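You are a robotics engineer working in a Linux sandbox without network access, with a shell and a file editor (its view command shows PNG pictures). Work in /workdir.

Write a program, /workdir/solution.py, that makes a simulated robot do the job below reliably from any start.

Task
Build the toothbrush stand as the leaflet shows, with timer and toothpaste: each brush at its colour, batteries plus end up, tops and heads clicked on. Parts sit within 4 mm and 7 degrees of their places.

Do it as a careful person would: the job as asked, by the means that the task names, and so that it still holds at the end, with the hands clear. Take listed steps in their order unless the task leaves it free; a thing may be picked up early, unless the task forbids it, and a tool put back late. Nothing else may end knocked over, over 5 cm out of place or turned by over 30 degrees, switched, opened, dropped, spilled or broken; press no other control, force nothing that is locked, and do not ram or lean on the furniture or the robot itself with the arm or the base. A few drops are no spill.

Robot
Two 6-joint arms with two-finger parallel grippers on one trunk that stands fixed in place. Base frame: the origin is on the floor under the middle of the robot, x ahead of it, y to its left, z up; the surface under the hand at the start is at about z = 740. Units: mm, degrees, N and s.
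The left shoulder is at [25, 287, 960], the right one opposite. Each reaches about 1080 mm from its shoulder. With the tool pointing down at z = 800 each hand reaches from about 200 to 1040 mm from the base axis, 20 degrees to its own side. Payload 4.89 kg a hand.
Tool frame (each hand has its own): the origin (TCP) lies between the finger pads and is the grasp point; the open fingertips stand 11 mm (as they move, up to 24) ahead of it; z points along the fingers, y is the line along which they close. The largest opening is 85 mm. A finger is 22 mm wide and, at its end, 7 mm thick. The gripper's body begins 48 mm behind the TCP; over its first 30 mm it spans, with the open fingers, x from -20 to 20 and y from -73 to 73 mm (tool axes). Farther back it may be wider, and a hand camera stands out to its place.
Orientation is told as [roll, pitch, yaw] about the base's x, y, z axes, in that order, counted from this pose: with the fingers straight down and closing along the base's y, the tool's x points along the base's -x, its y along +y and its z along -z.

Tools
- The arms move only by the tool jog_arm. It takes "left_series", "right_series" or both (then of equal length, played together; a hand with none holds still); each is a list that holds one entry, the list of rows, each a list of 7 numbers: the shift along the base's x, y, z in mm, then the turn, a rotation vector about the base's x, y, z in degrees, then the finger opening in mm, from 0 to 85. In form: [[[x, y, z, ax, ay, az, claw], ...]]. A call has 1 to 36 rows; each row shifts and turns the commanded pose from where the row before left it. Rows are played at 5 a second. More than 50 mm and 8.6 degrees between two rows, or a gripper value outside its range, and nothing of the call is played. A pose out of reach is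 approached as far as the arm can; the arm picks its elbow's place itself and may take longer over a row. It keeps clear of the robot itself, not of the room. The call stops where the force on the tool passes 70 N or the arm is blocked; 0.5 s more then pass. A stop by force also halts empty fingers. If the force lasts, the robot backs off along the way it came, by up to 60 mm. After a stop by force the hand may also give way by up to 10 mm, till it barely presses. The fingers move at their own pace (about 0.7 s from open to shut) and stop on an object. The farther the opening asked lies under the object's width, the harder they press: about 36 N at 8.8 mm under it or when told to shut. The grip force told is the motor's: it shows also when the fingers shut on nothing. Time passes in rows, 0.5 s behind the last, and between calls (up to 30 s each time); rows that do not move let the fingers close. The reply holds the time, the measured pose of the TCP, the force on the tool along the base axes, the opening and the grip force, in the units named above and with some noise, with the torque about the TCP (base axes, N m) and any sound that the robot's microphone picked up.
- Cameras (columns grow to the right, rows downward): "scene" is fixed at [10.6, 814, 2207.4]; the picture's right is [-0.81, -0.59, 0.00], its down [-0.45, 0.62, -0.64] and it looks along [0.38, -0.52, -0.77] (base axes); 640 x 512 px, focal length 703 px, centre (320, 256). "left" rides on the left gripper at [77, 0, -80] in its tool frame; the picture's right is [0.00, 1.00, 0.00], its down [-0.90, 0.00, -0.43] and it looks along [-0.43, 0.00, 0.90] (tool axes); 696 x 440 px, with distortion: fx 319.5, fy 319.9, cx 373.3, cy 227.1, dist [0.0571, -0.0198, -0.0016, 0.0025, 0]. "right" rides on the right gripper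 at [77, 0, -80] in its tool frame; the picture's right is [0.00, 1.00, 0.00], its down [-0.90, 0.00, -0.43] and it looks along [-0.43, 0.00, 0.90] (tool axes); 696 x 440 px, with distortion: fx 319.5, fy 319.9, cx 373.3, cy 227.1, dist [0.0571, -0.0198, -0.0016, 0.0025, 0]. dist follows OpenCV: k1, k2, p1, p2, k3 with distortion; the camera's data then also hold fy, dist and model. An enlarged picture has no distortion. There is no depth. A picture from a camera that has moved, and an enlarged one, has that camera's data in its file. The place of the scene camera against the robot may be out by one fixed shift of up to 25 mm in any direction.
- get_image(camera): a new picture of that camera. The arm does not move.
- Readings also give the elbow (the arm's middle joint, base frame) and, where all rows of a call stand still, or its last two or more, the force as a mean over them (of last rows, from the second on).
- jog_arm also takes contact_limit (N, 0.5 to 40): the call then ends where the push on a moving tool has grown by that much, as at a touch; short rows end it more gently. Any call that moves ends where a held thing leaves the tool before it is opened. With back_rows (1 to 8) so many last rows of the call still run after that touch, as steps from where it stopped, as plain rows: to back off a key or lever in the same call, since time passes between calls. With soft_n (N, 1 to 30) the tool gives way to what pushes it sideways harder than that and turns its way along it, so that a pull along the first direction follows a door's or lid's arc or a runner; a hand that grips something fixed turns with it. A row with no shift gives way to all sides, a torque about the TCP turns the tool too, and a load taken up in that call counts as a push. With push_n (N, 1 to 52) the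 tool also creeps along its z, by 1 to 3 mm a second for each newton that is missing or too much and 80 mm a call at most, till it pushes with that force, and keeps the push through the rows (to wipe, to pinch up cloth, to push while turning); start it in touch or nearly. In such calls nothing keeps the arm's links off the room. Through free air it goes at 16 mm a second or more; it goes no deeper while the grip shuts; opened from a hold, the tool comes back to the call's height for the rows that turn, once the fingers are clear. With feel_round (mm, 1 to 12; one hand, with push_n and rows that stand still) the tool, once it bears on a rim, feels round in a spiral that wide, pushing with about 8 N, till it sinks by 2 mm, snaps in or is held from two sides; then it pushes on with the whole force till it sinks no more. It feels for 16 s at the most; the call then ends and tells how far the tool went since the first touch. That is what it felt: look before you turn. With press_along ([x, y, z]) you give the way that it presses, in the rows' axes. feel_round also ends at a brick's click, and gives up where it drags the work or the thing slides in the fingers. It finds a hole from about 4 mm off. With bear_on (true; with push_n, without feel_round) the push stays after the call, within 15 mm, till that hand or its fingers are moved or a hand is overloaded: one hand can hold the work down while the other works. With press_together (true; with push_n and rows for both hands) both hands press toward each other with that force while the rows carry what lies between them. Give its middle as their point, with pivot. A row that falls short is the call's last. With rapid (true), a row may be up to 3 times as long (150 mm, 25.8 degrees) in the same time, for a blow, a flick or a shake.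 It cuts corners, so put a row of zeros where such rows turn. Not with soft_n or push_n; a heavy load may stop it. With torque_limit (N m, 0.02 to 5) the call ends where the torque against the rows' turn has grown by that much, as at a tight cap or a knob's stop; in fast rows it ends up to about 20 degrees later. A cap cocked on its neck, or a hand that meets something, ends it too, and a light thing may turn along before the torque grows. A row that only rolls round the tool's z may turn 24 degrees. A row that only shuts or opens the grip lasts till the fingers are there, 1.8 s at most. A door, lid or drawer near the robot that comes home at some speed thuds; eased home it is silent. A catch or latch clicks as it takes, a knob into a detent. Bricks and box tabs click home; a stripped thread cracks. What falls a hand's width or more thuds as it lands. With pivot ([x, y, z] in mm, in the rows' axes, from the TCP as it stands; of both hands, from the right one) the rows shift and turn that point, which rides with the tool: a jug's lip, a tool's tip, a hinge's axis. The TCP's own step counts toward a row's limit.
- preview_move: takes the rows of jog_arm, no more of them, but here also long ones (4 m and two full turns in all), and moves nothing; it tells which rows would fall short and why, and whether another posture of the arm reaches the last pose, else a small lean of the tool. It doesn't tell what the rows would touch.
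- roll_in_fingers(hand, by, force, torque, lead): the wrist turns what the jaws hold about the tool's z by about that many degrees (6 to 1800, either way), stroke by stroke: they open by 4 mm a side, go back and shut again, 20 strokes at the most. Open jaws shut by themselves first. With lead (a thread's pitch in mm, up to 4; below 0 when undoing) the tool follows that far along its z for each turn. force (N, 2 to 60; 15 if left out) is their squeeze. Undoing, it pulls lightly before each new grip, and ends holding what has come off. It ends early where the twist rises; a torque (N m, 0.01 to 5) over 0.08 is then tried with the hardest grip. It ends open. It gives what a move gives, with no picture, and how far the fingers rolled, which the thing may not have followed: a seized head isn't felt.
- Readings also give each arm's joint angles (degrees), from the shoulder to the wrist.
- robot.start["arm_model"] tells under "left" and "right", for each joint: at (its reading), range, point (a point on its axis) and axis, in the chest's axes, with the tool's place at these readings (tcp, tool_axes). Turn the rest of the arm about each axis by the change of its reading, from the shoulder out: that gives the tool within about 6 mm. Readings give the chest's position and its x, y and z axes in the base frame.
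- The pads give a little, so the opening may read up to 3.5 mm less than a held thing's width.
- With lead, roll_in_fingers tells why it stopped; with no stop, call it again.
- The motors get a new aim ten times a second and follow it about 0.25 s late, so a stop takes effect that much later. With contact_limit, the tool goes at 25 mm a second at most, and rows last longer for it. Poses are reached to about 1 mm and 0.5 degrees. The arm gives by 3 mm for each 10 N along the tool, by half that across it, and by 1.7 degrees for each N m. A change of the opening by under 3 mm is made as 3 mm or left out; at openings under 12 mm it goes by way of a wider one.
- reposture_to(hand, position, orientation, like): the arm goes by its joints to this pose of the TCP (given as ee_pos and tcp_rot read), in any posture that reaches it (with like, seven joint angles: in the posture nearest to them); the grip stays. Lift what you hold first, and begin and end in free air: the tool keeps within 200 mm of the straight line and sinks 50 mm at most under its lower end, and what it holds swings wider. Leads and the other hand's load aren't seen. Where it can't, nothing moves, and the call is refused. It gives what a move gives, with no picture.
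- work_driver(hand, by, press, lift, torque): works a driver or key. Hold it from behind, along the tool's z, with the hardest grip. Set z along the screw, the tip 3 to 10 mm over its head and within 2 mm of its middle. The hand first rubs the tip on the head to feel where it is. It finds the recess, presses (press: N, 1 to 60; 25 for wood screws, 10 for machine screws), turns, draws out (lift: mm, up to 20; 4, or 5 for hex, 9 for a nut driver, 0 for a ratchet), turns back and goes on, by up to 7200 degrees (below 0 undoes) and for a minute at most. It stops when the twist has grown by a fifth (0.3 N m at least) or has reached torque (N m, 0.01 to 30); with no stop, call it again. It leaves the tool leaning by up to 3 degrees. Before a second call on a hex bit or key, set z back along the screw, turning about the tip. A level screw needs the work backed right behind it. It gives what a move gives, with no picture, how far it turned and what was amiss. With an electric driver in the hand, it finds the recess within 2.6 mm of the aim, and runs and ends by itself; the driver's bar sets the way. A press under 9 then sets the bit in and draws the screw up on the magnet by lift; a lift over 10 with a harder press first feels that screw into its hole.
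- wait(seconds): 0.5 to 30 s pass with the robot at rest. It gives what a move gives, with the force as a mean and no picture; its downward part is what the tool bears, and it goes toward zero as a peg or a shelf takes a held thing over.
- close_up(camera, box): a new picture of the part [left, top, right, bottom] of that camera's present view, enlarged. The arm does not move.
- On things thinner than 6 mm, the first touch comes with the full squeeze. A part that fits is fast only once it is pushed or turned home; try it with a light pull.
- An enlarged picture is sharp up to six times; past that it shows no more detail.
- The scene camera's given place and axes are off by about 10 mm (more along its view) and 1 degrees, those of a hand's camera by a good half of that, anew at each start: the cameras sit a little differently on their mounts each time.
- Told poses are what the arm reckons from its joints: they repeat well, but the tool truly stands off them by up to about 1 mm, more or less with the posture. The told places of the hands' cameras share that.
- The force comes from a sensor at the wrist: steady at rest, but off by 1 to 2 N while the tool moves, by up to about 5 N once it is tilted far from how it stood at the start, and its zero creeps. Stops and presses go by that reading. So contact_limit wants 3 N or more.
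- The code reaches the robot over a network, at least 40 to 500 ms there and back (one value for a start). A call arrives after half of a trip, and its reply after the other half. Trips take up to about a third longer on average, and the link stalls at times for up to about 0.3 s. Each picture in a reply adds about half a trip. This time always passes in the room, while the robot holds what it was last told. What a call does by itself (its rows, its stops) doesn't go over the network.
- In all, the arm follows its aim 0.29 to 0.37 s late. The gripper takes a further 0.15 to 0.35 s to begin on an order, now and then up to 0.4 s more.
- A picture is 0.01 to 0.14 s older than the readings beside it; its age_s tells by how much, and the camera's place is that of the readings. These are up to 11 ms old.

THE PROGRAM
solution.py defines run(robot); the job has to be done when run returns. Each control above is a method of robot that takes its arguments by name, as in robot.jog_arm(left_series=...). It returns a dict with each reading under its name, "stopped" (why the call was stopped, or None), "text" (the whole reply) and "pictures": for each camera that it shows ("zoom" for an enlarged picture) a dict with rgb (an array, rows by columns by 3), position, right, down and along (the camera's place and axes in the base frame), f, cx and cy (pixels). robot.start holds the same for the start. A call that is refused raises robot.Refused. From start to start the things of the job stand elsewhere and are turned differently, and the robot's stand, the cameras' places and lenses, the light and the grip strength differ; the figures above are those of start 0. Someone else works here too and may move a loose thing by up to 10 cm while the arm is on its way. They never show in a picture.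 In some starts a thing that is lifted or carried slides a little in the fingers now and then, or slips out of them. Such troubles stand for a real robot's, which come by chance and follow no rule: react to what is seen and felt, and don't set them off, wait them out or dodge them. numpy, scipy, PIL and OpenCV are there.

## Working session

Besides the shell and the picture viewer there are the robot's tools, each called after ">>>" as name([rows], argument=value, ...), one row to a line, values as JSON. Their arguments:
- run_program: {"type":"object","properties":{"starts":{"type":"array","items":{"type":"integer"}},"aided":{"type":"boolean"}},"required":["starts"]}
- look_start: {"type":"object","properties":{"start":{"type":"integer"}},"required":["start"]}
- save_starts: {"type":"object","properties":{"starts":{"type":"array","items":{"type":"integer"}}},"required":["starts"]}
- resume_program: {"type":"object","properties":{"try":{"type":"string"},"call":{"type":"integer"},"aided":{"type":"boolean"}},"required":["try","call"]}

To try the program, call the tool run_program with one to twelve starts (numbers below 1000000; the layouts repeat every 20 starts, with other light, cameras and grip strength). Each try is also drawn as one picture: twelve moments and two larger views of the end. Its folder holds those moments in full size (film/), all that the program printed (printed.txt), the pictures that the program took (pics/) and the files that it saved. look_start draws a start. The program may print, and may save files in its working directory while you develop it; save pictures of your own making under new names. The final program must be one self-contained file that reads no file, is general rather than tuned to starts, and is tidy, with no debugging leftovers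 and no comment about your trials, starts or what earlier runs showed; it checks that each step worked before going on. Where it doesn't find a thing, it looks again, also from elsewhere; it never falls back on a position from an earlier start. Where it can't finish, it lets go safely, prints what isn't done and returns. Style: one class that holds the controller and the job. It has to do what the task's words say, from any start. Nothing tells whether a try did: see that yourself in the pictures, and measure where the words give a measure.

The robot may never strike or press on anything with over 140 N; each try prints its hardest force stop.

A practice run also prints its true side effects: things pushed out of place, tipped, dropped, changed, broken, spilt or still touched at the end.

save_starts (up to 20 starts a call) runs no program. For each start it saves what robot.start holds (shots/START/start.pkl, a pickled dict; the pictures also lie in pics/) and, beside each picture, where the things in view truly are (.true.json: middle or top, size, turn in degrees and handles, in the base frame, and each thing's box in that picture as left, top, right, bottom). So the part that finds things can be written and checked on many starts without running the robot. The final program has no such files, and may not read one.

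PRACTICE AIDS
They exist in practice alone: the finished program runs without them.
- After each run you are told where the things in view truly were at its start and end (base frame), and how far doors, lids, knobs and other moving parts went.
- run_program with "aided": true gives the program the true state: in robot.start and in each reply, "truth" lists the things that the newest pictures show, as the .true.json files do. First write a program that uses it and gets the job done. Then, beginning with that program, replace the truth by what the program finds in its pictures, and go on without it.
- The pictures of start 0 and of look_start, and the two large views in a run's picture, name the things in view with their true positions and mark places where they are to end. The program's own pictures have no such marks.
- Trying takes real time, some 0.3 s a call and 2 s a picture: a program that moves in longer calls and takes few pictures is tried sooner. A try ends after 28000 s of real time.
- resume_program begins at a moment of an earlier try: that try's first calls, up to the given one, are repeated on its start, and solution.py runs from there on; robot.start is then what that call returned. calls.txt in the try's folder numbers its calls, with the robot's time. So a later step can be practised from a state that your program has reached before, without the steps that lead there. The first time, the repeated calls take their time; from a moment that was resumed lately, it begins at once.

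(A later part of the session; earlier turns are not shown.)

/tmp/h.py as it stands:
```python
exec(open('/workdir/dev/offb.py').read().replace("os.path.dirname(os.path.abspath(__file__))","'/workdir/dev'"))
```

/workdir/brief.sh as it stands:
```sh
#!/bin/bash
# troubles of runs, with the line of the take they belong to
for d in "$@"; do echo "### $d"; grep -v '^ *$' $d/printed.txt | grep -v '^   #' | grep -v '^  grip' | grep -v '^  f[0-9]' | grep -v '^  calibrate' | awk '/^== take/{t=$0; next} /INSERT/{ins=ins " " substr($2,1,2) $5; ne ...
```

>>> run_program(starts=[200,201,202,203,204,205,206,207])

```text
start 200: the program ran to its end; ended at 1216 s after 590 calls; force stops 0; side effects: none; picture: runs/041_start200/film.png
truly, at the start (base frame, mm): stone stand middle [695.0, -112.0, 753.0], turned 62.0 degrees; white liner middle [525.0, -222.0, 756.0], turned -92.0 degrees; red brush barrel middle [810.0, 177.0, 769.0], turned 23.0 degrees; brush battery middle [562.0, 144.0, 765.0], turned -78.0 degrees; yellow brush barrel middle [486.0, -49.0, 769.0], turned 40.0 degrees; brush battery middle [540.0, 74.0, 765.0], turned -105.0 degrees; green brush barrel middle [635.0, 174.0, 769.0], turned -92.0 degrees; brush battery middle [677.0, 164.0, 765.0], turned -66.0 degrees; blue brush barrel middle [889.0, 264.0, 769.0], turned -35.0 degrees; brush battery middle [620.0, 253.0, 765.0], turned -13.0 degrees; sand timer middle [584.0, 207.0, 782.0], turned -143.0 degrees; mint toothpaste middle [525.0, -445.0, 800.0], turned 151.0 degrees; red motor top middle [594.0, -391.0, 751.0], turned 89.0 degrees; red brush head middle [810.0, -526.0, 789.0], turned -71.0 degrees; yellow motor top middle [665.0, -636.0, 751.0], turned -134.0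 degrees; yellow brush head middle [796.0, -484.0, 789.0], turned -71.0 degrees
truly, at the end (base frame, mm): stone stand middle [695.0, -112.0, 753.0], turned 62.0 degrees; white liner middle [694.0, -112.0, 762.0], turned -118.0 degrees; red brush barrel middle [655.0, -185.0, 779.0], turned 23.0 degrees; brush battery middle [655.0, -185.0, 795.0], turned -98.0 degrees; yellow brush barrel middle [681.0, -136.0, 779.0], turned 56.0 degrees; brush battery middle [733.0, -39.0, 795.0], turned -102.0 degrees; green brush barrel middle [707.0, -88.0, 779.0], turned -76.0 degrees; brush battery middle [680.0, -136.0, 795.0], turned -73.0 degrees; blue brush barrel middle [733.0, -39.0, 779.0], turned -15.0 degrees; brush battery middle [707.0, -88.0, 795.0], turned 74.0 degrees; sand timer middle [626.0, -238.0, 788.0], turned -51.0 degrees; mint toothpaste middle [763.0, 14.0, 806.0], turned -120.0 degrees; red motor top middle [655.0, -185.0, 842.0], turned -168.0 degrees; red brush head middle [657.0, -186.0, 902.0], turned 62.0 degrees; yellow motor top middle [681.0, -136.0, 842.0], turned 107.0 degrees; yellow brush head middle [683.0, -137.0, 902.0], turned 62.0 degrees
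the paste: it did not go in
the paste: it did not go in
The stand is complete.

start 201: the program ran to its end; ended at 1170 s after 599 calls; force stops 0; side effects: none; picture: runs/041_start201/film.png
truly, at the start (base frame, mm): stone stand middle [560.0, -17.0, 753.0], turned -88.0 degrees; white liner middle [398.0, 19.0, 756.0], turned 94.0 degrees; red brush barrel middle [401.0, 317.0, 769.0], turned 169.0 degrees; brush battery middle [542.0, 218.0, 765.0], turned -115.0 degrees; yellow brush barrel middle [443.0, 234.0, 769.0], turned 6.0 degrees; brush battery middle [372.0, 177.0, 765.0], turned 178.0 degrees; green brush barrel middle [640.0, 56.0, 769.0], turned -134.0 degrees; brush battery middle [394.0, 253.0, 765.0], turned 44.0 degrees; blue brush barrel middle [466.0, 14.0, 769.0], turned 156.0 degrees; brush battery middle [630.0, 479.0, 765.0], turned -24.0 degrees; sand timer middle [433.0, 185.0, 782.0], turned 127.0 degrees; mint toothpaste middle [401.0, -226.0, 800.0], turned 162.0 degrees; red motor top middle [446.0, -312.0, 751.0], turned -111.0 degrees; red brush head middle [647.0, -409.0, 789.0], turned -88.0 degrees; yellow motor top middle [464.0, -551.0, 751.0], turned 152.0 degrees; yellow brush head middle [646.0, -365.0, 789.0], turned -88.0 degrees
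truly, at the end (base frame, mm): stone stand middle [560.0, -17.0, 753.0], turned -88.0 degrees; white liner middle [559.0, -17.0, 762.0], turned 92.0 degrees; red brush barrel middle [556.0, 65.0, 779.0], turned 169.0 degrees; brush battery middle [558.0, 10.0, 795.0], turned -103.0 degrees; yellow brush barrel middle [558.0, 10.0, 779.0], turned 37.0 degrees; green brush barrel middle [561.0, -44.0, 779.0], turned -175.0 degrees; blue brush barrel middle [563.0, -99.0, 779.0], turned 113.0 degrees; brush battery middle [556.0, 65.0, 795.0], turned -13.0 degrees; sand timer middle [554.0, 126.0, 788.0], turned 69.0 degrees; mint toothpaste middle [565.0, -161.0, 806.0], turned 91.0 degrees; red motor top middle [556.0, 65.0, 842.0], turned 129.0 degrees; red brush head middle [554.0, 65.0, 902.0], turned -88.0 degrees; yellow motor top middle [558.0, 10.0, 842.0], turned -43.0 degrees; yellow brush head middle [556.0, 10.0, 902.0], turned -88.0 degrees; green motor top middle [561.0, -44.0, 842.0], turned -116.0 degrees; green brush head middle [558.0, -44.0, 902.0], turned -88.0 degrees
the red top: it is no longer there
The stand is complete.

start 202: the program ran to its end; ended at 1038 s after 514 calls; force stops 0; side effects: none; picture: runs/041_start202/film.png
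truly, at the start (base frame, mm): stone stand middle [525.0, -99.0, 753.0], turned -91.0 degrees; white liner middle [426.0, -179.0, 756.0], turned 86.0 degrees; red brush barrel middle [653.0, 100.0, 769.0], turned 166.0 degrees; brush battery middle [601.0, 312.0, 765.0], turned 17.0 degrees; yellow brush barrel middle [659.0, 34.0, 769.0], turned 154.0 degrees; brush battery middle [603.0, -37.0, 765.0], turned 60.0 degrees; green brush barrel middle [494.0, 161.0, 769.0], turned -135.0 degrees; brush battery middle [838.0, 135.0, 765.0], turned 51.0 degrees; blue brush barrel middle [736.0, 56.0, 769.0], turned -165.0 degrees; brush battery middle [613.0, 273.0, 765.0], turned 110.0 degrees; sand timer middle [435.0, -30.0, 782.0], turned 161.0 degrees; mint toothpaste middle [498.0, -332.0, 800.0], turned 2.0 degrees; red motor top middle [600.0, -316.0, 781.0], turned -91.0 degrees; red brush head middle [728.0, -531.0, 789.0], turned -82.0 degrees; yellow motor top middle [590.0, -622.0, 751.0], turned -122.0 degrees; yellow brush head middle [721.0, -488.0, 789.0], turned -82.0 degrees
truly, at the end (base frame, mm): stone stand middle [525.0, -99.0, 753.0], turned -91.0 degrees; white liner middle [525.0, -99.0, 762.0], turned 90.0 degrees; red brush barrel middle [525.0, -17.0, 779.0], turned -177.0 degrees; brush battery middle [525.0, -72.0, 795.0], turned 63.0 degrees; yellow brush barrel middle [525.0, -72.0, 779.0], turned -163.0 degrees; brush battery middle [524.0, -182.0, 795.0], turned 57.0 degrees; green brush barrel middle [525.0, -127.0, 779.0], turned -91.0 degrees; brush battery middle [525.0, -17.0, 795.0], turned 38.0 degrees; blue brush barrel middle [524.0, -182.0, 779.0], turned -121.0 degrees; brush battery middle [525.0, -127.0, 795.0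], turned 98.0 degrees; sand timer middle [527.0, 44.0, 788.0], turned 100.0 degrees; mint toothpaste middle [524.0, -242.0, 806.0], turned 88.0 degrees; red motor top middle [525.0, -17.0, 842.0], turned -80.0 degrees; red brush head middle [523.0, -17.0, 902.0], turned -90.0 degrees; yellow motor top middle [525.0, -72.0, 842.0], turned -106.0 degrees; yellow brush head middle [523.0, -72.0, 902.0], turned -91.0 degrees
The stand is complete.

start 203: the program ran to its end; ended at 1153 s after 597 calls; force stops 0; side effects: none; picture: runs/041_start203/film.png
truly, at the start (base frame, mm): stone stand middle [573.0, -5.0, 753.0], turned -45.0 degrees; white liner middle [363.0, -76.0, 756.0], turned -93.0 degrees; red brush barrel middle [372.0, 273.0, 769.0], turned 22.0 degrees; brush battery middle [624.0, 520.0, 765.0], turned -13.0 degrees; yellow brush barrel middle [537.0, 218.0, 769.0], turned -8.0 degrees; brush battery middle [584.0, 176.0, 765.0], turned -87.0 degrees; green brush barrel middle [338.0, 177.0, 769.0], turned -12.0 degrees; brush battery middle [597.0, 481.0, 765.0], turned -49.0 degrees; blue brush barrel middle [323.0, 370.0, 769.0], turned 120.0 degrees; brush battery middle [445.0, 281.0, 765.0], turned 14.0 degrees; sand timer middle [397.0, 201.0, 782.0], turned 92.0 degrees; mint toothpaste middle [323.0, -314.0, 800.0], turned -31.0 degrees; red motor top middle [580.0, -348.0, 751.0], turned 23.0 degrees; red brush head middle [690.0, -381.0, 789.0], turned -83.0 degrees; yellow motor top middle [530.0, -510.0, 751.0], turned -95.0 degrees; yellow brush head middle [685.0, -337.0, 789.0], turned -83.0 degrees
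truly, at the end (base frame, mm): stone stand middle [573.0, -5.0, 753.0], turned -45.0 degrees; white liner middle [572.0, -5.0, 762.0], turned -45.0 degrees; red brush barrel middle [514.0, 54.0, 779.0], turned 35.0 degrees; brush battery middle [630.0, -63.0, 795.0], turned -14.0 degrees; yellow brush barrel middle [553.0, 14.0, 779.0], turned -8.0 degrees; brush battery middle [552.0, 14.0, 795.0], turned -81.0 degrees; green brush barrel middle [592.0, -24.0, 779.0], turned -12.0 degrees; brush battery middle [514.0, 54.0, 795.0], turned -72.0 degrees; blue brush barrel middle [630.0, -62.0, 779.0], turned 121.0 degrees; brush battery middle [592.0, -23.0, 795.0], turned 19.0 degrees; sand timer middle [471.0, 96.0, 788.0], turned 77.0 degrees; mint toothpaste middle [674.0, -105.0, 806.0], turned -47.0 degrees; red motor top middle [514.0, 54.0, 842.0], turned 68.0 degrees; red brush head middle [512.0, 52.0, 902.0], turned -45.0 degrees; yellow motor top middle [553.0, 14.0, 842.0], turned -90.0 degrees; yellow brush head middle [551.0, 13.0, 902.0], turned -45.0 degrees
the yellow top: it is no longer there
The stand is complete.

start 204: the program ran to its end; ended at 1088 s after 538 calls; force stops 0; side effects: none; picture: runs/041_start204/film.png
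truly, at the start (base frame, mm): stone stand middle [497.0, -89.0, 753.0], turned -86.0 degrees; white liner middle [393.0, -140.0, 756.0], turned 92.0 degrees; red brush barrel middle [623.0, 387.0, 769.0], turned 53.0 degrees; brush battery middle [514.0, 298.0, 765.0], turned -164.0 degrees; yellow brush barrel middle [756.0, 159.0, 769.0], turned 149.0 degrees; brush battery middle [400.0, 252.0, 765.0], turned -70.0 degrees; green brush barrel middle [323.0, -58.0, 769.0], turned -166.0 degrees; brush battery middle [609.0, -13.0, 765.0], turned -67.0 degrees; blue brush barrel middle [702.0, 200.0, 769.0], turned 77.0 degrees; brush battery middle [653.0, 1.0, 765.0], turned -106.0 degrees; sand timer middle [533.0, 246.0, 782.0], turned 108.0 degrees; mint toothpaste middle [361.0, -361.0, 800.0], turned 49.0 degrees; red motor top middle [505.0, -419.0, 751.0], turned -133.0 degrees; red brush head middle [660.0, -481.0, 789.0], turned -58.0 degrees; yellow motor top middle [568.0, -564.0, 751.0], turned 21.0 degrees; yellow brush head middle [637.0, -444.0, 789.0], turned -58.0 degrees
truly, at the end (base frame, mm): stone stand middle [497.0, -89.0, 753.0], turned -86.0 degrees; white liner middle [497.0, -89.0, 762.0], turned 94.0 degrees; red brush barrel middle [492.0, -6.0, 779.0], turned 58.0 degrees; brush battery middle [505.0, -171.0, 795.0], turned -116.0 degrees; yellow brush barrel middle [495.0, -61.0, 779.0], turned 108.0 degrees; green brush barrel middle [500.0, -116.0, 779.0], turned 153.0 degrees; brush battery middle [495.0, -61.0, 795.0], turned -72.0 degrees; blue brush barrel middle [504.0, -171.0, 779.0], turned 37.0 degrees; brush battery middle [491.0, -6.0, 795.0], turned -68.0 degrees; sand timer middle [486.0, 54.0, 788.0], turned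 53.0 degrees; mint toothpaste middle [509.0, -232.0, 806.0], turned 94.0 degrees; red motor top middle [492.0, -6.0, 842.0], turned -174.0 degrees; red brush head middle [489.0, -6.0, 902.0], turned -86.0 degrees; yellow motor top middle [495.0, -61.0, 842.0], turned 140.0 degrees; yellow brush head middle [493.0, -61.0, 902.0], turned -86.0 degrees; green motor top middle [500.0, -116.0, 842.0], turned -130.0 degrees
The stand is complete.

start 205: the program ran to its end; ended at 1131 s after 578 calls; force stops 0; side effects: none; picture: runs/041_start205/film.png
truly, at the start (base frame, mm): stone stand middle [633.0, -86.0, 753.0], turned 91.0 degrees; white liner middle [518.0, -219.0, 756.0], turned -96.0 degrees; red brush barrel middle [788.0, 18.0, 769.0], turned -46.0 degrees; brush battery middle [785.0, 108.0, 765.0], turned 152.0 degrees; yellow brush barrel middle [848.0, 20.0, 769.0], turned -143.0 degrees; brush battery middle [771.0, 59.0, 765.0], turned 94.0 degrees; green brush barrel middle [515.0, 145.0, 769.0], turned 173.0 degrees; brush battery middle [613.0, 212.0, 765.0], turned 160.0 degrees; blue brush barrel middle [673.0, 229.0, 769.0], turned -136.0 degrees; brush battery middle [488.0, -64.0, 765.0], turned 61.0 degrees; sand timer middle [559.0, 149.0, 782.0], turned -172.0 degrees; mint toothpaste middle [508.0, -390.0, 800.0], turned 97.0 degrees; red motor top middle [641.0, -480.0, 751.0], turned -62.0 degrees; red brush head middle [718.0, -483.0, 789.0], turned -121.0 degrees; yellow motor top middle [588.0, -581.0, 751.0], turned -101.0 degrees; yellow brush head middle [741.0, -445.0, 789.0], turned -121.0 degrees
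truly, at the end (base frame, mm): stone stand middle [633.0, -86.0, 753.0], turned 91.0 degrees; white liner middle [633.0, -86.0, 762.0], turned -89.0 degrees; red brush barrel middle [634.0, -169.0, 779.0], turned -179.0 degrees; brush battery middle [632.0, -3.0, 795.0], turned 155.0 degrees; yellow brush barrel middle [633.0, -113.0, 779.0], turned 172.0 degrees; brush battery middle [635.0, -169.0, 795.0], turned 101.0 degrees; green brush barrel middle [632.0, -58.0, 779.0], turned 127.0 degrees; brush battery middle [633.0, -113.0, 795.0], turned 169.0 degrees; blue brush barrel middle [631.0, -3.0, 779.0], turned 180.0 degrees; brush battery middle [632.0, -59.0, 795.0], turned 66.0 degrees; sand timer middle [635.0, -229.0, 788.0], turned -51.0 degrees; mint toothpaste middle [631.0, 57.0, 806.0], turned 91.0 degrees; red motor top middle [634.0, -169.0, 842.0], turned -32.0 degrees; red brush head middle [637.0, -169.0, 902.0], turned 91.0 degrees; yellow motor top middle [633.0, -113.0, 842.0], turned 136.0 degrees; yellow brush head middle [636.0, -113.0, 902.0], turned 91.0 degrees
the green top: it is no longer there
The stand is complete.

start 206: the program ran to its end; ended at 1220 s after 542 calls; force stops 0; side effects: none; picture: runs/041_start206/film.png
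truly, at the start (base frame, mm): stone stand middle [631.0, 38.0, 753.0], turned -69.0 degrees; white liner middle [468.0, -50.0, 756.0], turned -89.0 degrees; red brush barrel middle [736.0, 447.0, 769.0], turned -30.0 degrees; brush battery middle [443.0, 508.0, 765.0], turned 86.0 degrees; yellow brush barrel middle [767.0, 165.0, 769.0], turned 121.0 degrees; brush battery middle [523.0, 376.0, 765.0], turned -75.0 degrees; green brush barrel middle [581.0, 404.0, 769.0], turned -48.0 degrees; brush battery middle [492.0, 132.0, 765.0], turned 38.0 degrees; blue brush barrel middle [428.0, 369.0, 769.0], turned 73.0 degrees; brush battery middle [768.0, 52.0, 765.0], turned -11.0 degrees; sand timer middle [497.0, 210.0, 782.0], turned 144.0 degrees; mint toothpaste middle [461.0, -306.0, 800.0], turned 123.0 degrees; red motor top middle [609.0, -313.0, 781.0], turned -94.0 degrees; red brush head middle [694.0, -392.0, 789.0], turned -124.0 degrees; yellow motor top middle [617.0, -502.0, 751.0], turned -100.0 degrees; yellow brush head middle [718.0, -356.0, 789.0], turned -124.0 degrees
truly, at the end (base frame, mm): stone stand middle [631.0, 38.0, 753.0], turned -69.0 degrees; white liner middle [631.0, 37.0, 762.0], turned -69.0 degrees; red brush barrel middle [602.0, 115.0, 779.0], turned -29.0 degrees; brush battery middle [661.0, -39.0, 795.0], turned 89.0 degrees; yellow brush barrel middle [622.0, 64.0, 779.0], turned 97.0 degrees; brush battery middle [641.0, 12.0, 795.0], turned -70.0 degrees; green brush barrel middle [641.0, 12.0, 779.0], turned -72.0 degrees; brush battery middle [602.0, 115.0, 795.0], turned 53.0 degrees; blue brush barrel middle [660.0, -39.0, 779.0], turned 49.0 degrees; brush battery middle [622.0, 64.0, 795.0], turned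 -11.0 degrees; sand timer middle [580.0, 172.0, 788.0], turned 105.0 degrees; mint toothpaste middle [682.0, -97.0, 806.0], turned 110.0 degrees; red motor top middle [602.0, 115.0, 842.0], turned -65.0 degrees; red brush head middle [600.0, 114.0, 902.0], turned -69.0 degrees; yellow motor top middle [622.0, 64.0, 842.0], turned -147.0 degrees; yellow brush head middle [619.0, 63.0, 902.0], turned -69.0 degrees
the yellow top: it slipped out of the fingers
The stand is complete.

start 207: the program ran to its end; ended at 1505 s after 651 calls; force stops 0; side effects: none; picture: runs/041_start207/film.png
truly, at the start (base frame, mm): stone stand middle [543.0, -55.0, 753.0], turned -90.0 degrees; white liner middle [379.0, -28.0, 756.0], turned -90.0 degrees; red brush barrel middle [688.0, -19.0, 769.0], turned 149.0 degrees; brush battery middle [530.0, 347.0, 765.0], turned 41.0 degrees; yellow brush barrel middle [648.0, 119.0, 769.0], turned -72.0 degrees; brush battery middle [495.0, 281.0, 765.0], turned -15.0 degrees; green brush barrel middle [471.0, 387.0, 769.0], turned -7.0 degrees; brush battery middle [709.0, 359.0, 765.0], turned -92.0 degrees; blue brush barrel middle [370.0, 212.0, 769.0], turned -3.0 degrees; brush battery middle [662.0, 405.0, 765.0], turned 52.0 degrees; sand timer middle [438.0, 52.0, 782.0], turned 34.0 degrees; mint toothpaste middle [410.0, -198.0, 800.0], turned 25.0 degrees; red motor top middle [441.0, -335.0, 751.0], turned -156.0 degrees; red brush head middle [672.0, -439.0, 789.0], turned -106.0 degrees; yellow motor top middle [436.0, -410.0, 751.0], turned -174.0 degrees; yellow brush head middle [684.0, -397.0, 789.0], turned -106.0 degrees
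truly, at the end (base frame, mm): stone stand middle [543.0, -55.0, 753.0], turned -90.0 degrees; white liner middle [543.0, -55.0, 762.0], turned 90.0 degrees; red brush barrel middle [544.0, 28.0, 779.0], turned 151.0 degrees; brush battery middle [543.0, -138.0, 795.0], turned 48.0 degrees; yellow brush barrel middle [543.0, -27.0, 779.0], turned -26.0 degrees; brush battery middle [544.0, -28.0, 795.0], turned -14.0 degrees; green brush barrel middle [544.0, -83.0, 779.0], turned -51.0 degrees; brush battery middle [543.0, 28.0, 795.0], turned -92.0 degrees; blue brush barrel middle [543.0, -138.0, 779.0], turned 44.0 degrees; brush battery middle [543.0, -83.0, 795.0], turned 47.0 degrees; sand timer middle [543.0, 88.0, 788.0], turned -26.0 degrees; mint toothpaste middle [544.0, -198.0, 806.0], turned 89.0 degrees; red motor top middle [544.0, 28.0, 842.0], turned 133.0 degrees; red brush head middle [541.0, 28.0, 902.0], turned -90.0 degrees; yellow motor top middle [543.0, -27.0, 842.0], turned 127.0 degrees; yellow brush head middle [541.0, -27.0, 902.0], turned -90.0 degrees
the battery of the green brush: it slipped out of the fingers
the battery of the green brush: it slipped out of the fingers
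The stand is complete.
```

View /workdir/runs/041_start200/film.png

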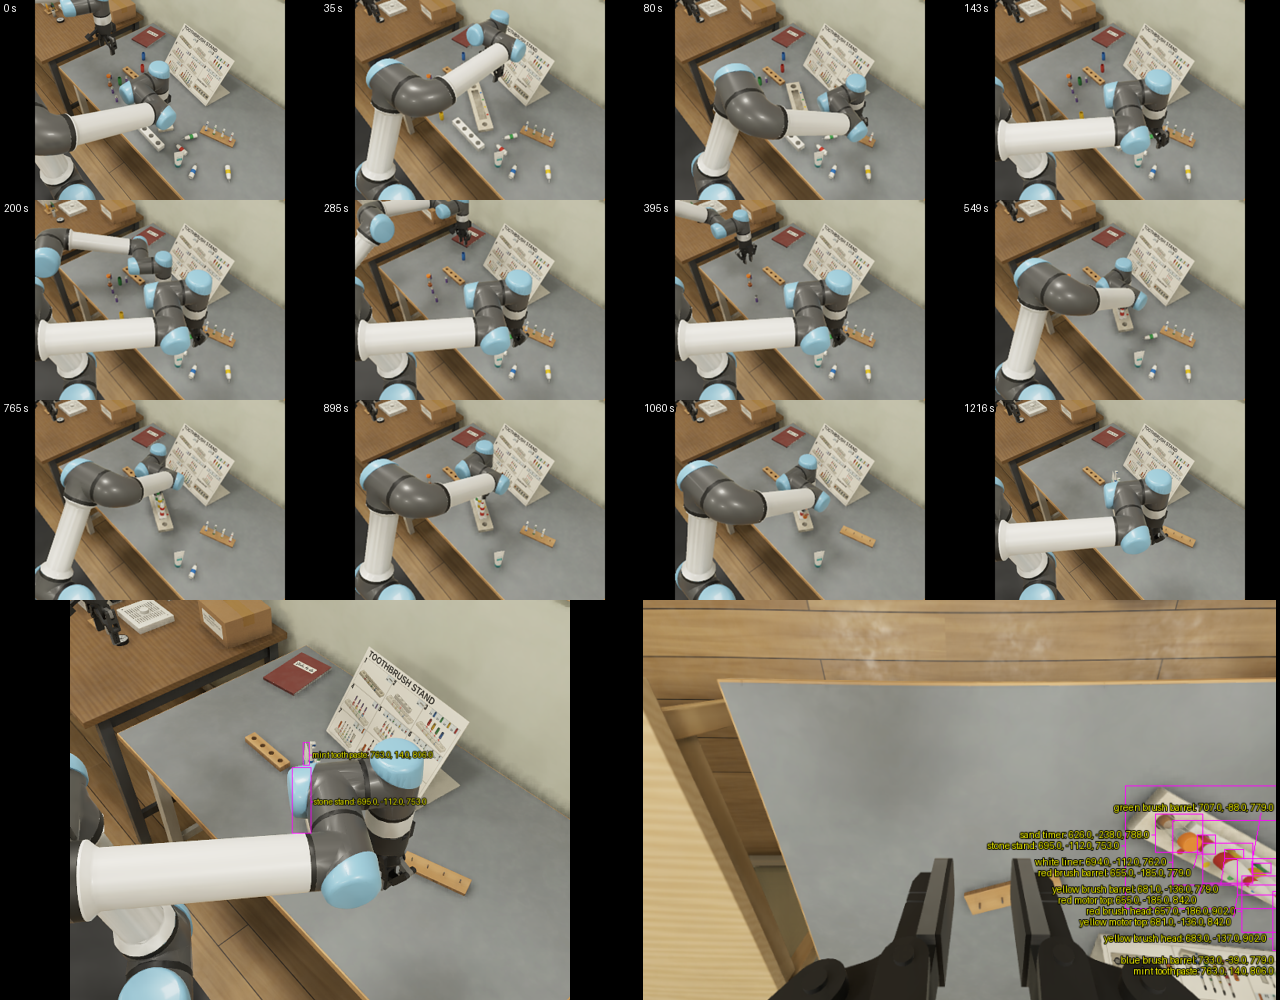

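```bash
cd /workdir/runs; ls 041_start200 041_start200/film; ls 041_start200/pics | tail -8; tail -30 041_start200/calls.txt | cut -c1-220
```

```text
041_start200:
calls.txt
film
film.png
pics
printed.txt
solution.py

041_start200/film:
00_0s.png
01_35s.png
02_80s.png
03_143s.png
04_200s.png
05_285s.png
06_395s.png
07_549s.png
08_765s.png
09_898s.png
10_1060s.png
11_1216s.png
631_zoom.json
631_zoom.png
636_zoom.json
636_zoom.png
642_zoom.json
642_zoom.png
645_zoom.json
645_zoom.png
561 1156.1 s wait
562 1156.3 s close_up
563 1159.6 s jog_arm
564 1160.8 s wait
565 1161.0 s close_up
566 1165.5 s jog_arm
567 1166.7 s wait
568 1166.8 s close_up
569 1176.8 s jog_arm
570 1179.2 s jog_arm
571 1180.3 s wait
572 1180.5 s close_up
573 1182.5 s jog_arm
574 1183.7 s wait
575 1183.9 s close_up
576 1185.8 s jog_arm
577 1187.4 s jog_arm
578 1192.1 s jog_arm
579 1193.2 s wait
580 1193.4 s close_up
581 1195.8 s jog_arm
582 1200.4 s jog_arm
583 1201.8 s jog_arm
584 1203.2 s jog_arm
585 1204.4 s wait
586 1204.5 s close_up
587 1209.2 s jog_arm
588 1210.4 s wait
589 1210.6 s close_up
590 1216.3 s jog_arm
```

```bash
cd /workdir; cat > endmont.py <<'EOF'
import sys, glob, os
from PIL import Image, ImageDraw
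dirs = sys.argv[2:]
W,H = 464,293
im = Image.new("RGB",(W*3,H*len(dirs)))
for r,d in enumerate(dirs):
    fs = sorted(glob.glob(d+"/pics/*_zoom.png"), key=lambda f:int(os.path.basename(f).split("_")[0]))[-3:]
    for c,f in enumerate(fs):
        im.paste(Image.open(f).convert("RGB").resize((W,H),Image.LANCZOS),(c*W,r*H))
    ImageDraw.Draw(im).text((3,r*H+3),os.path.basename(d),fill=(255,255,0))
im.save(sys.argv[1])
EOF
python endmont.py /tmp/e1.png runs/041_start20[0-3]; python endmont.py /tmp/e2.png runs/041_start20[4-7]; cat trb.sh last.sh; grep -n -i "paste" runs/040_start175/printed.txt | cut -c1-260 | tail -50
```

```text
#!/bin/bash
./brief.sh "$@" | grep -v 'both ways' | grep -v '^wall' | awk '/^== take/{t=$0; next} {if (t!="" && $0 !~ /^(The stand|wall|INS|###)/) print t; t=""; print}'
#!/bin/bash
d=${1:-$(ls -d /workdir/runs/* | tail -1)}; echo $d
grep -v '^ *$' $d/printed.txt | sed -e 's/stopped in row \([0-9]*\) ([a-z]* hand): the force on the tool changed by as much.*/TOUCH row \1/' -e "s/{'contact_limit': \([0-9.]*\)}/cl\1/" -e 's/  */ /g' | cut -c1-${W:-200}
271:== take paste teal call 529 t 1090.9 wall 1309
272:  f099_confirm_paste_teal share 0.73 moved [-0.01  0.    0.    0.   -0.    0.02] at [ 457.33 -119.75  740.  ] vs truth [-0.68  0.25  0.  ] yaw 154.0/155.0 tilt 0.0/0
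273:  f100_grasp_paste_teal share 0.82 moved [ 0.17 -0.19  0.21 -0.17 -0.19 -0.24] at [ 457.49 -119.94  740.21] vs truth [-0.71  0.23  0.21] yaw 153.8/155.0 tilt 0.3/0
276:  f101_measure_grip_paste_teal share 0.68 moved [ 0.23 -1.46 -0.01 -0.63 -0.27 -1.02] at [572.69 -78.77 848.09] vs truth [-0.9   0.11  5.08] yaw 89.6/90.0 tilt 1.0/1
281:the paste: it did not go in
282:  f103_measure_grip_paste_teal share 0.69 moved [ 0.35  0.2  -0.05 -0.42  0.   -0.37] at [572.72 -75.62 848.64] vs truth [ 0.52 -0.18  5.64] yaw 89.8/90.0 tilt 0.5/0
287:the paste: it did not go in
288:  f105_measure_grip_paste_teal share 0.88 moved [-0.09  0.42 -0.19 -0.19  0.26  0.58] at [ 571.67 -200.88  789.55] vs truth [-0.94  0.32  4.55] yaw 1.4/1.0 tilt 0.4/0
293:== take paste teal call 573 t 1180.4 wall 1413
294:  f106_confirm_paste_teal share 0.77 moved [-0.   -0.02  0.    0.    0.    0.12] at [ 572.64 -201.28  741.  ] vs truth [ 0.64 -0.29  1.  ] yaw 1.1/1.0 tilt 0.0/0
295:  f107_grasp_paste_teal share 0.80 moved [-0.06  0.34  0.26 -0.06 -0.   -0.65] at [ 572.58 -200.94  741.26] vs truth [0.58 0.11 1.26] yaw 0.4/1.0 tilt 0.1/0
298:  f108_measure_grip_paste_teal share 0.66 moved [ 0.    0.6   0.1  -0.31  0.01 -0.45] at [572.65 -75.96 848.19] vs truth [-0.22  1.37  1.19] yaw 89.9/90.0 tilt 0.3/0
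302:  INSERT paste teal left 1.3 False
304:  f110_is_in_place_paste_teal share 0.74 moved [ 0.13  0.54  0.    0.    0.   -1.28] at [573.05 -75.74 745.88] vs truth [ 0.05  1.26 -0.12] yaw -90.8/90.0 tilt 0.0/0
310:  f116_is_in_place_paste_teal share 0.60 moved [-0.45 -0.5   0.    0.   -0.   -0.7 ] at [572.47 -76.79 745.88] vs truth [-0.54  0.21 -0.12] yaw -90.2/90.0 tilt 0.0/0
```

View /tmp/e1.png

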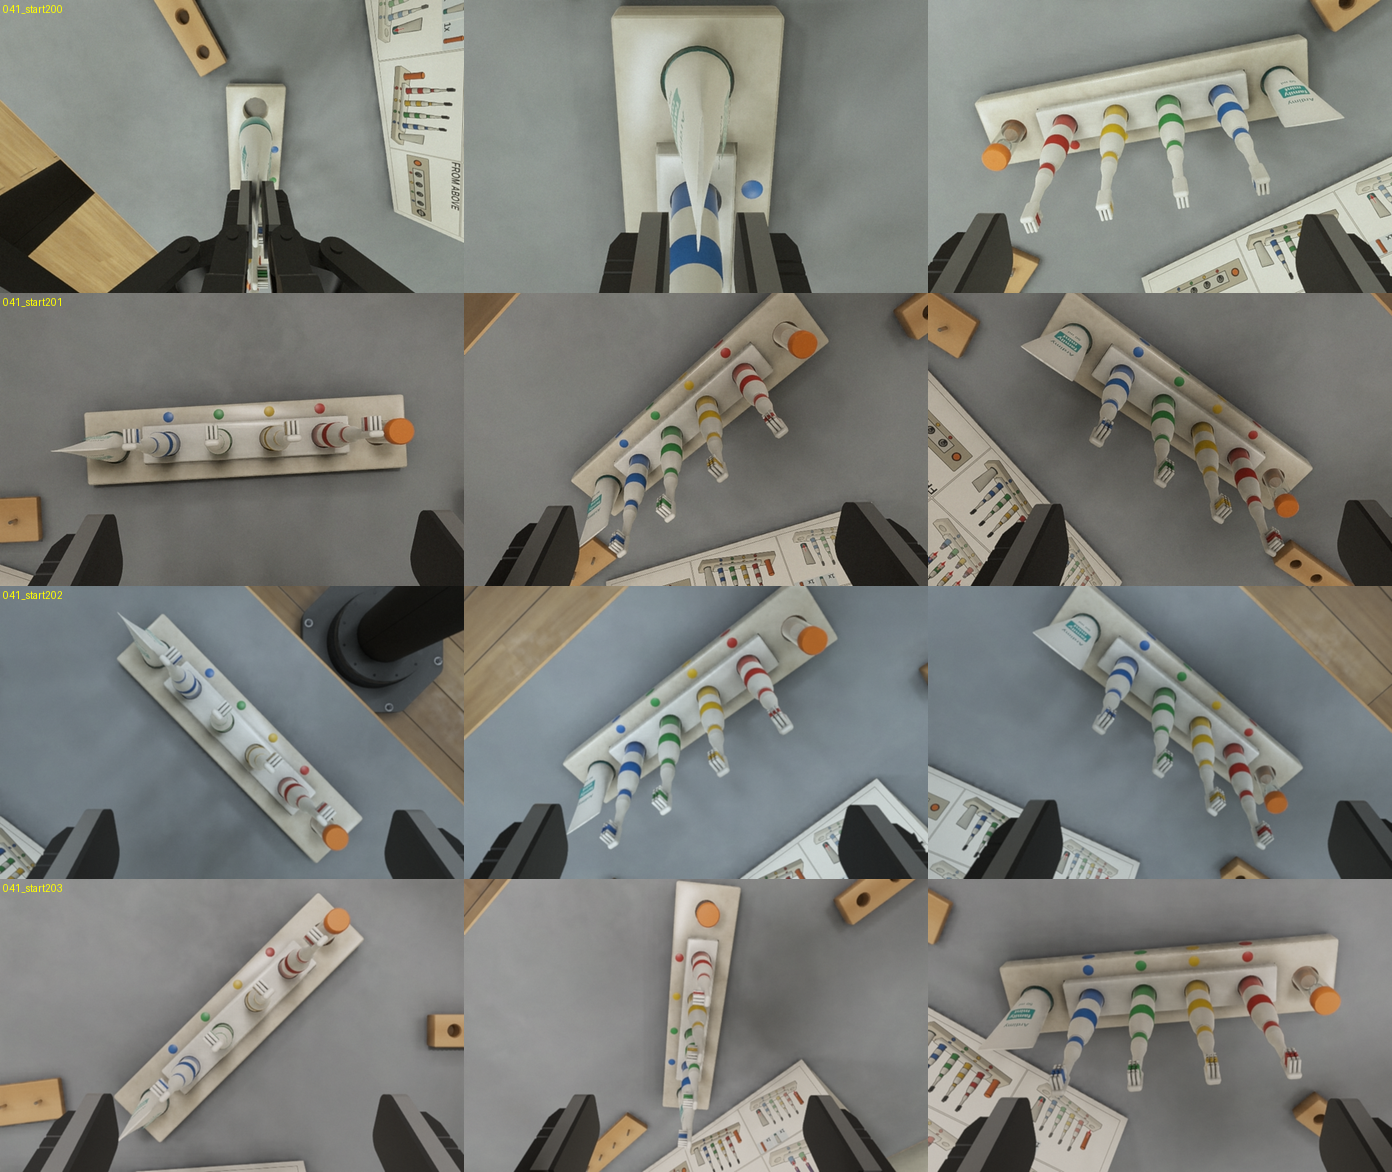

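View /tmp/e2.png

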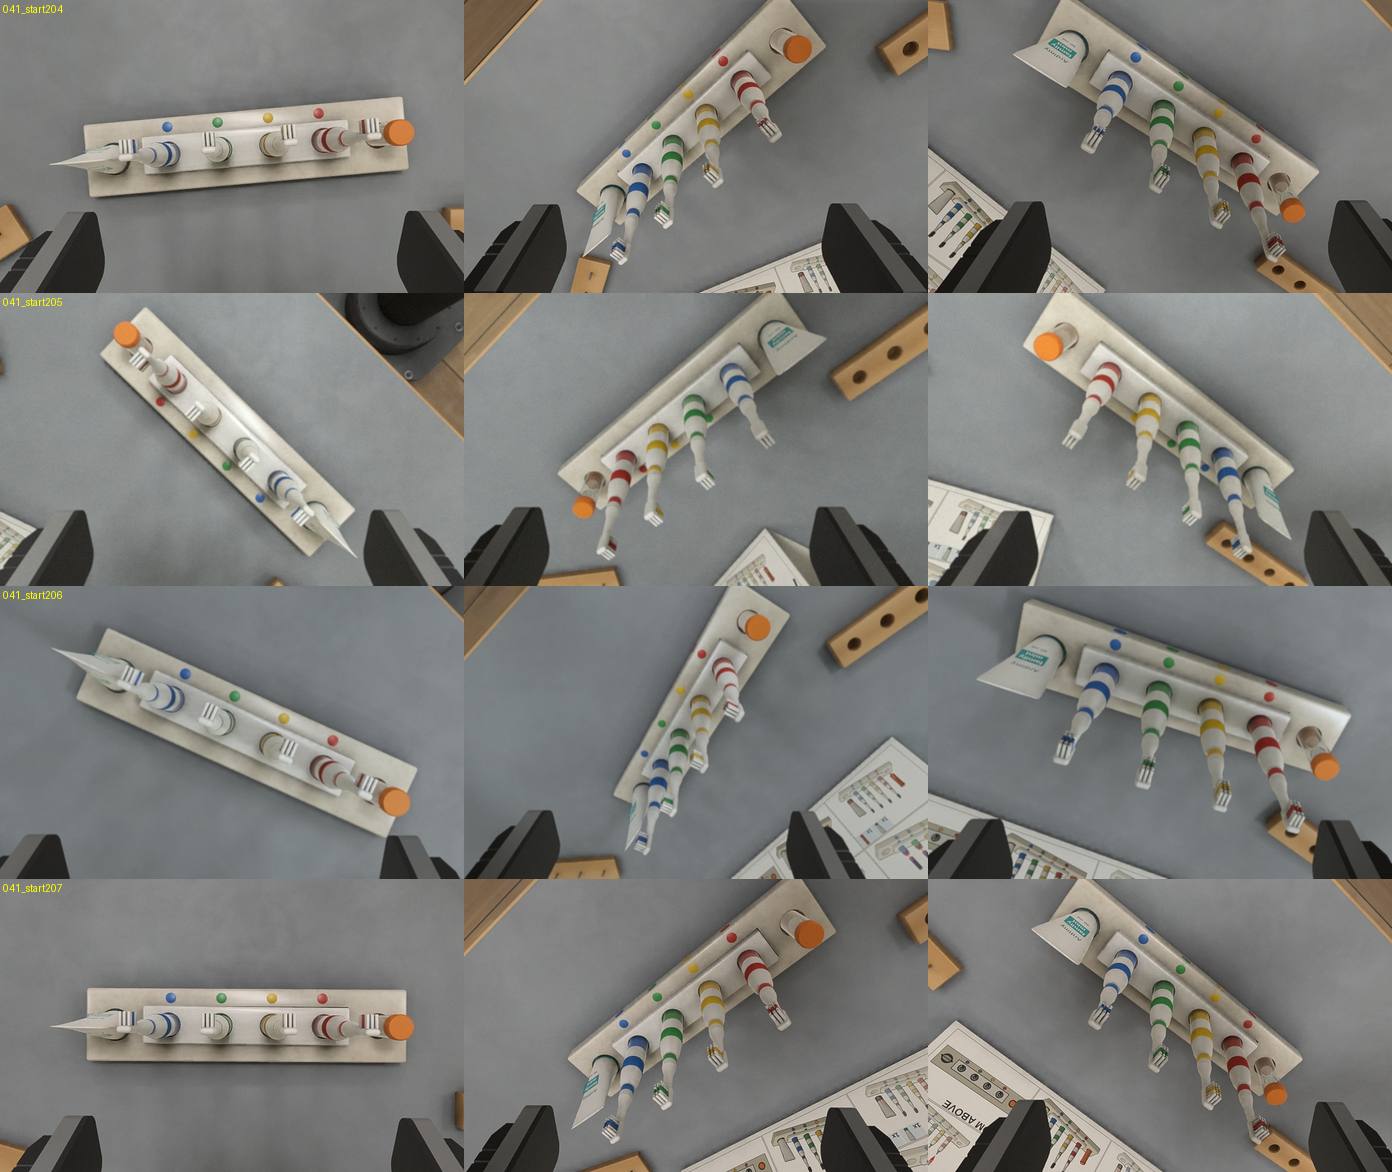

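```bash
cd /workdir/dev; cat full.py; cat mock.py; nproc
```

```text
"""full.py layouts seeds [move] : planning-only run of the whole job from a layout's first state"""
import sys
_args=sys.argv[1:]; __name__='m'
exec(open('/workdir/dev/mock.py').read())
def first_state(layout):
    for d in sorted(glob.glob('/workdir/runs/0[23]*_start*'),reverse=True):
        if int(d.split('start')[1])%20!=layout: continue
        fs=sorted(glob.glob(d+'/state_*.pkl'),key=lambda f:int(f.split('_')[-1][:-4]))
        for f in fs[:1]:
            st=pickle.load(open(f,'rb'))
            if not any(x[1] for x in st['things']) and all(x[0] is not None for x in st['things']): return f
def setup(layout,seed,move):
    rng=np.random.default_rng(seed*100+layout); f=first_state(layout)
    if hasattr(B,'poses'): del B.poses
    b=builder(pickle.load(open(f,'rb')))
    b.poses={h:tool_pose(PARKED[h]) for h in HANDS}; b.poses[b.hand]=b.command; b.rows=0; b.log=[]; b.unreached={h:[] for h in HANDS}
    if move:
        for part in b.parts:
            if part.kind=='head' or rng.uniform()>move: continue
            for _ in range(50):
                a=rng.uniform(0,6.3); pose=shift(*rng.uniform(40,100)*np.array([np.cos(a),np.sin(a)]))@part.pose@turn(z=rng.uniform(-30,30)); pts=cloud(moved(part,pose))
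                if min(depth_within(b.table_outline,p) for p in pts[::20])<10: continue
                obs=b.obstacles(part); obs=obs[obs[:,2]<TABLE+130]
                if np.linalg.norm(nearby(obs,pose[:3,3])[:,None,:2]-pts[::5,:2],axis=-1).min(initial=99)<12: continue
                part.pose=pose; break
    return b,f
if _args:
  for layout in map(int,_args[0].split(',')):
    for seed in map(int,_args[1].split(',')):
        b,f=setup(layout,seed,float(_args[2]) if len(_args)>2 else 0); t0=time.time(); notes=[]
        for i,part in enumerate(b.parts):
            out=io.StringIO(); b.log=[]; m=middle(part)[:2].round()
            try:
                with _c.redirect_stdout(out): b.place(part)
                res=''
            except DeadEnd: res='FAIL'; part.pose=b.goal(part); part.fitted=True; b.held=None
            tr=[l.split(': ')[1] for l in out.getvalue().split('\n') if l]
            if res or tr or len(b.log)>(3 if part.kind=='top' else 1): notes.append(f"\n    {res} {i} {part.kind} {m} {' '.join(b.log)} { {x:tr.count(x) for x in tr} or ''}")
        print(layout,seed,f.split('/')[-2],'rows',b.rows,'%.0fs'%(time.time()-t0),''.join(notes),flush=True)
"""mock.py seed n [kind] : planning-only test of recoveries from random drops"""
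import os,sys,io,contextlib as _c
os.environ['OMP_NUM_THREADS']=os.environ['OPENBLAS_NUM_THREADS']='1'
exec(open('/tmp/h.py').read())
cv2.setNumThreads(1)
fit_edges=lambda *a,**k:1.0
judge=lambda *a,**k:1.0
measure_lying=lambda *a,**k:1.0
likeness=lambda *a,**k:np.ones(1)
B=StandBuilder
B.tool=lambda s:s.poses[s.hand].copy() if hasattr(s,'poses') else np.eye(4)
def follow(s,poses,**o): s.command=poses[-1]; s.poses[s.hand]=poses[-1]; s.rows+=len(poses)
B.follow=follow
B.look=lambda s,points=None:None
B.gap=lambda s:s.w
B.measure_grip=lambda s,v:True
B.confirm=lambda s,p:None
B.seek=lambda s,p:None
B.has_landed_in_place=lambda s,p:False
def feel(s,heights,force):
    z=heights[-1]
    if s.held: z=max(z,s.height()-(apply(s.tool()@s.grip,s.held.model.cloud)[:,2].min()-TABLE))
    s.follow([shift(z=z-s.command[2,3])@s.command]); return sys._getframe(1).f_code.co_name!='grasp'
B.feel_down=feel
_g=B.grasp
def grasp(s,part,aim,opening,above):
    s.w=width_between(part,tool_pose(aim)); s.log.append(f"{s.hand[0]}{aim[4]:.0f}"); _g(s,part,aim,opening,above)
B.grasp=grasp
def insert(s,part):
    seated=s.tool_for(s.goal(part)); s.settle(shift(z=part.handling.depth+5)@seated,0.4); s.follow([seated])
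B.insert=insert; B.press_home=lambda s,p:None; B.is_in_place=lambda s,v,p:True
def case(seed,kind=None):
    rng=np.random.default_rng(seed)
    files=sorted(glob.glob('/workdir/runs/02[89]_*/state_*.pkl')+glob.glob('/workdir/runs/032_*/state_*.pkl'))
    while True:
        f=files[rng.integers(len(files))]; st=pickle.load(open(f,'rb'))
        if hasattr(B,'poses'): del B.poses
        b=builder(st); part=next((p for p in b.parts if not p.fitted),None)
        if part is None or part.pose is None or b.held or (kind and part.kind!=kind) or any(p.pose is None for p in b.parts): continue
        break
    b.poses={h:tool_pose(PARKED[h]) for h in HANDS}; b.poses[b.hand]=b.command; b.rows=0; b.log=[]; b.unreached={h:[] for h in HANDS}
    obs=b.obstacles(part); a,g=middle(part),b.goal(part)[:3,3]
    while True:
        u=rng.uniform(); at=(a+u*(g-a))[:2]+rng.normal(size=2)*rng.choice([30,80,150])
        rests=[r for r in rest_poses(part.kind,True) if r[2,3]<TABLE+part.model.rows[0,1]+1 and (lean(r)>20 or (r[2,3]==TABLE and rng.uniform()<.3))] if part.kind!='liner' else [shift(z=TABLE)]
        pose=shift(*at)@turn(z=rng.uniform(0,360))@rests[rng.integers(len(rests))]; t=moved(part,pose); pts=cloud(t)
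        if min(depth_within(b.table_outline,p) for p in pts[::20])<10: continue
        near=nearby(obs,middle(t))
        if len(near) and (any(inside(o,pts,-1).any() for o in b.things(part)) or np.linalg.norm(b.fixtures[:,None,:2]-pts[::5,:2],axis=-1)[b.fixtures[:,2]<TABLE+30].min()<6): continue
        part.pose=pose; return b,part,f
if __name__=='__main__':
    for seed in (range(int(sys.argv[1]),int(sys.argv[1])+int(sys.argv[2])) if ',' not in sys.argv[1] else [int(x) for x in sys.argv[1].split(',') if x]):
        b,part,f=case(seed,sys.argv[3] if len(sys.argv)>3 else None); m=middle(part); L=lean(part.pose); t0=time.time(); out=io.StringIO()
        gap=np.linalg.norm(b.obstacles(part)[:,None]-cloud(part)[::5],axis=-1).min()
        try:
            with _c.redirect_stdout(out): b.place(part)
            res='OK'
        except DeadEnd: res='FAIL'
        tr=[l.split(': ')[1] for l in out.getvalue().split('\n') if l]
        print(res,seed,f.split('/')[-2][-3:],part.kind,m[:2].round(),'L' if L>20 else 'U','gap %.0f'%gap,' '.join(b.log),{x:tr.count(x) for x in tr} or '','held' if b.held else '','%.0fs'%(time.time()-t0),flush=True)
2
```

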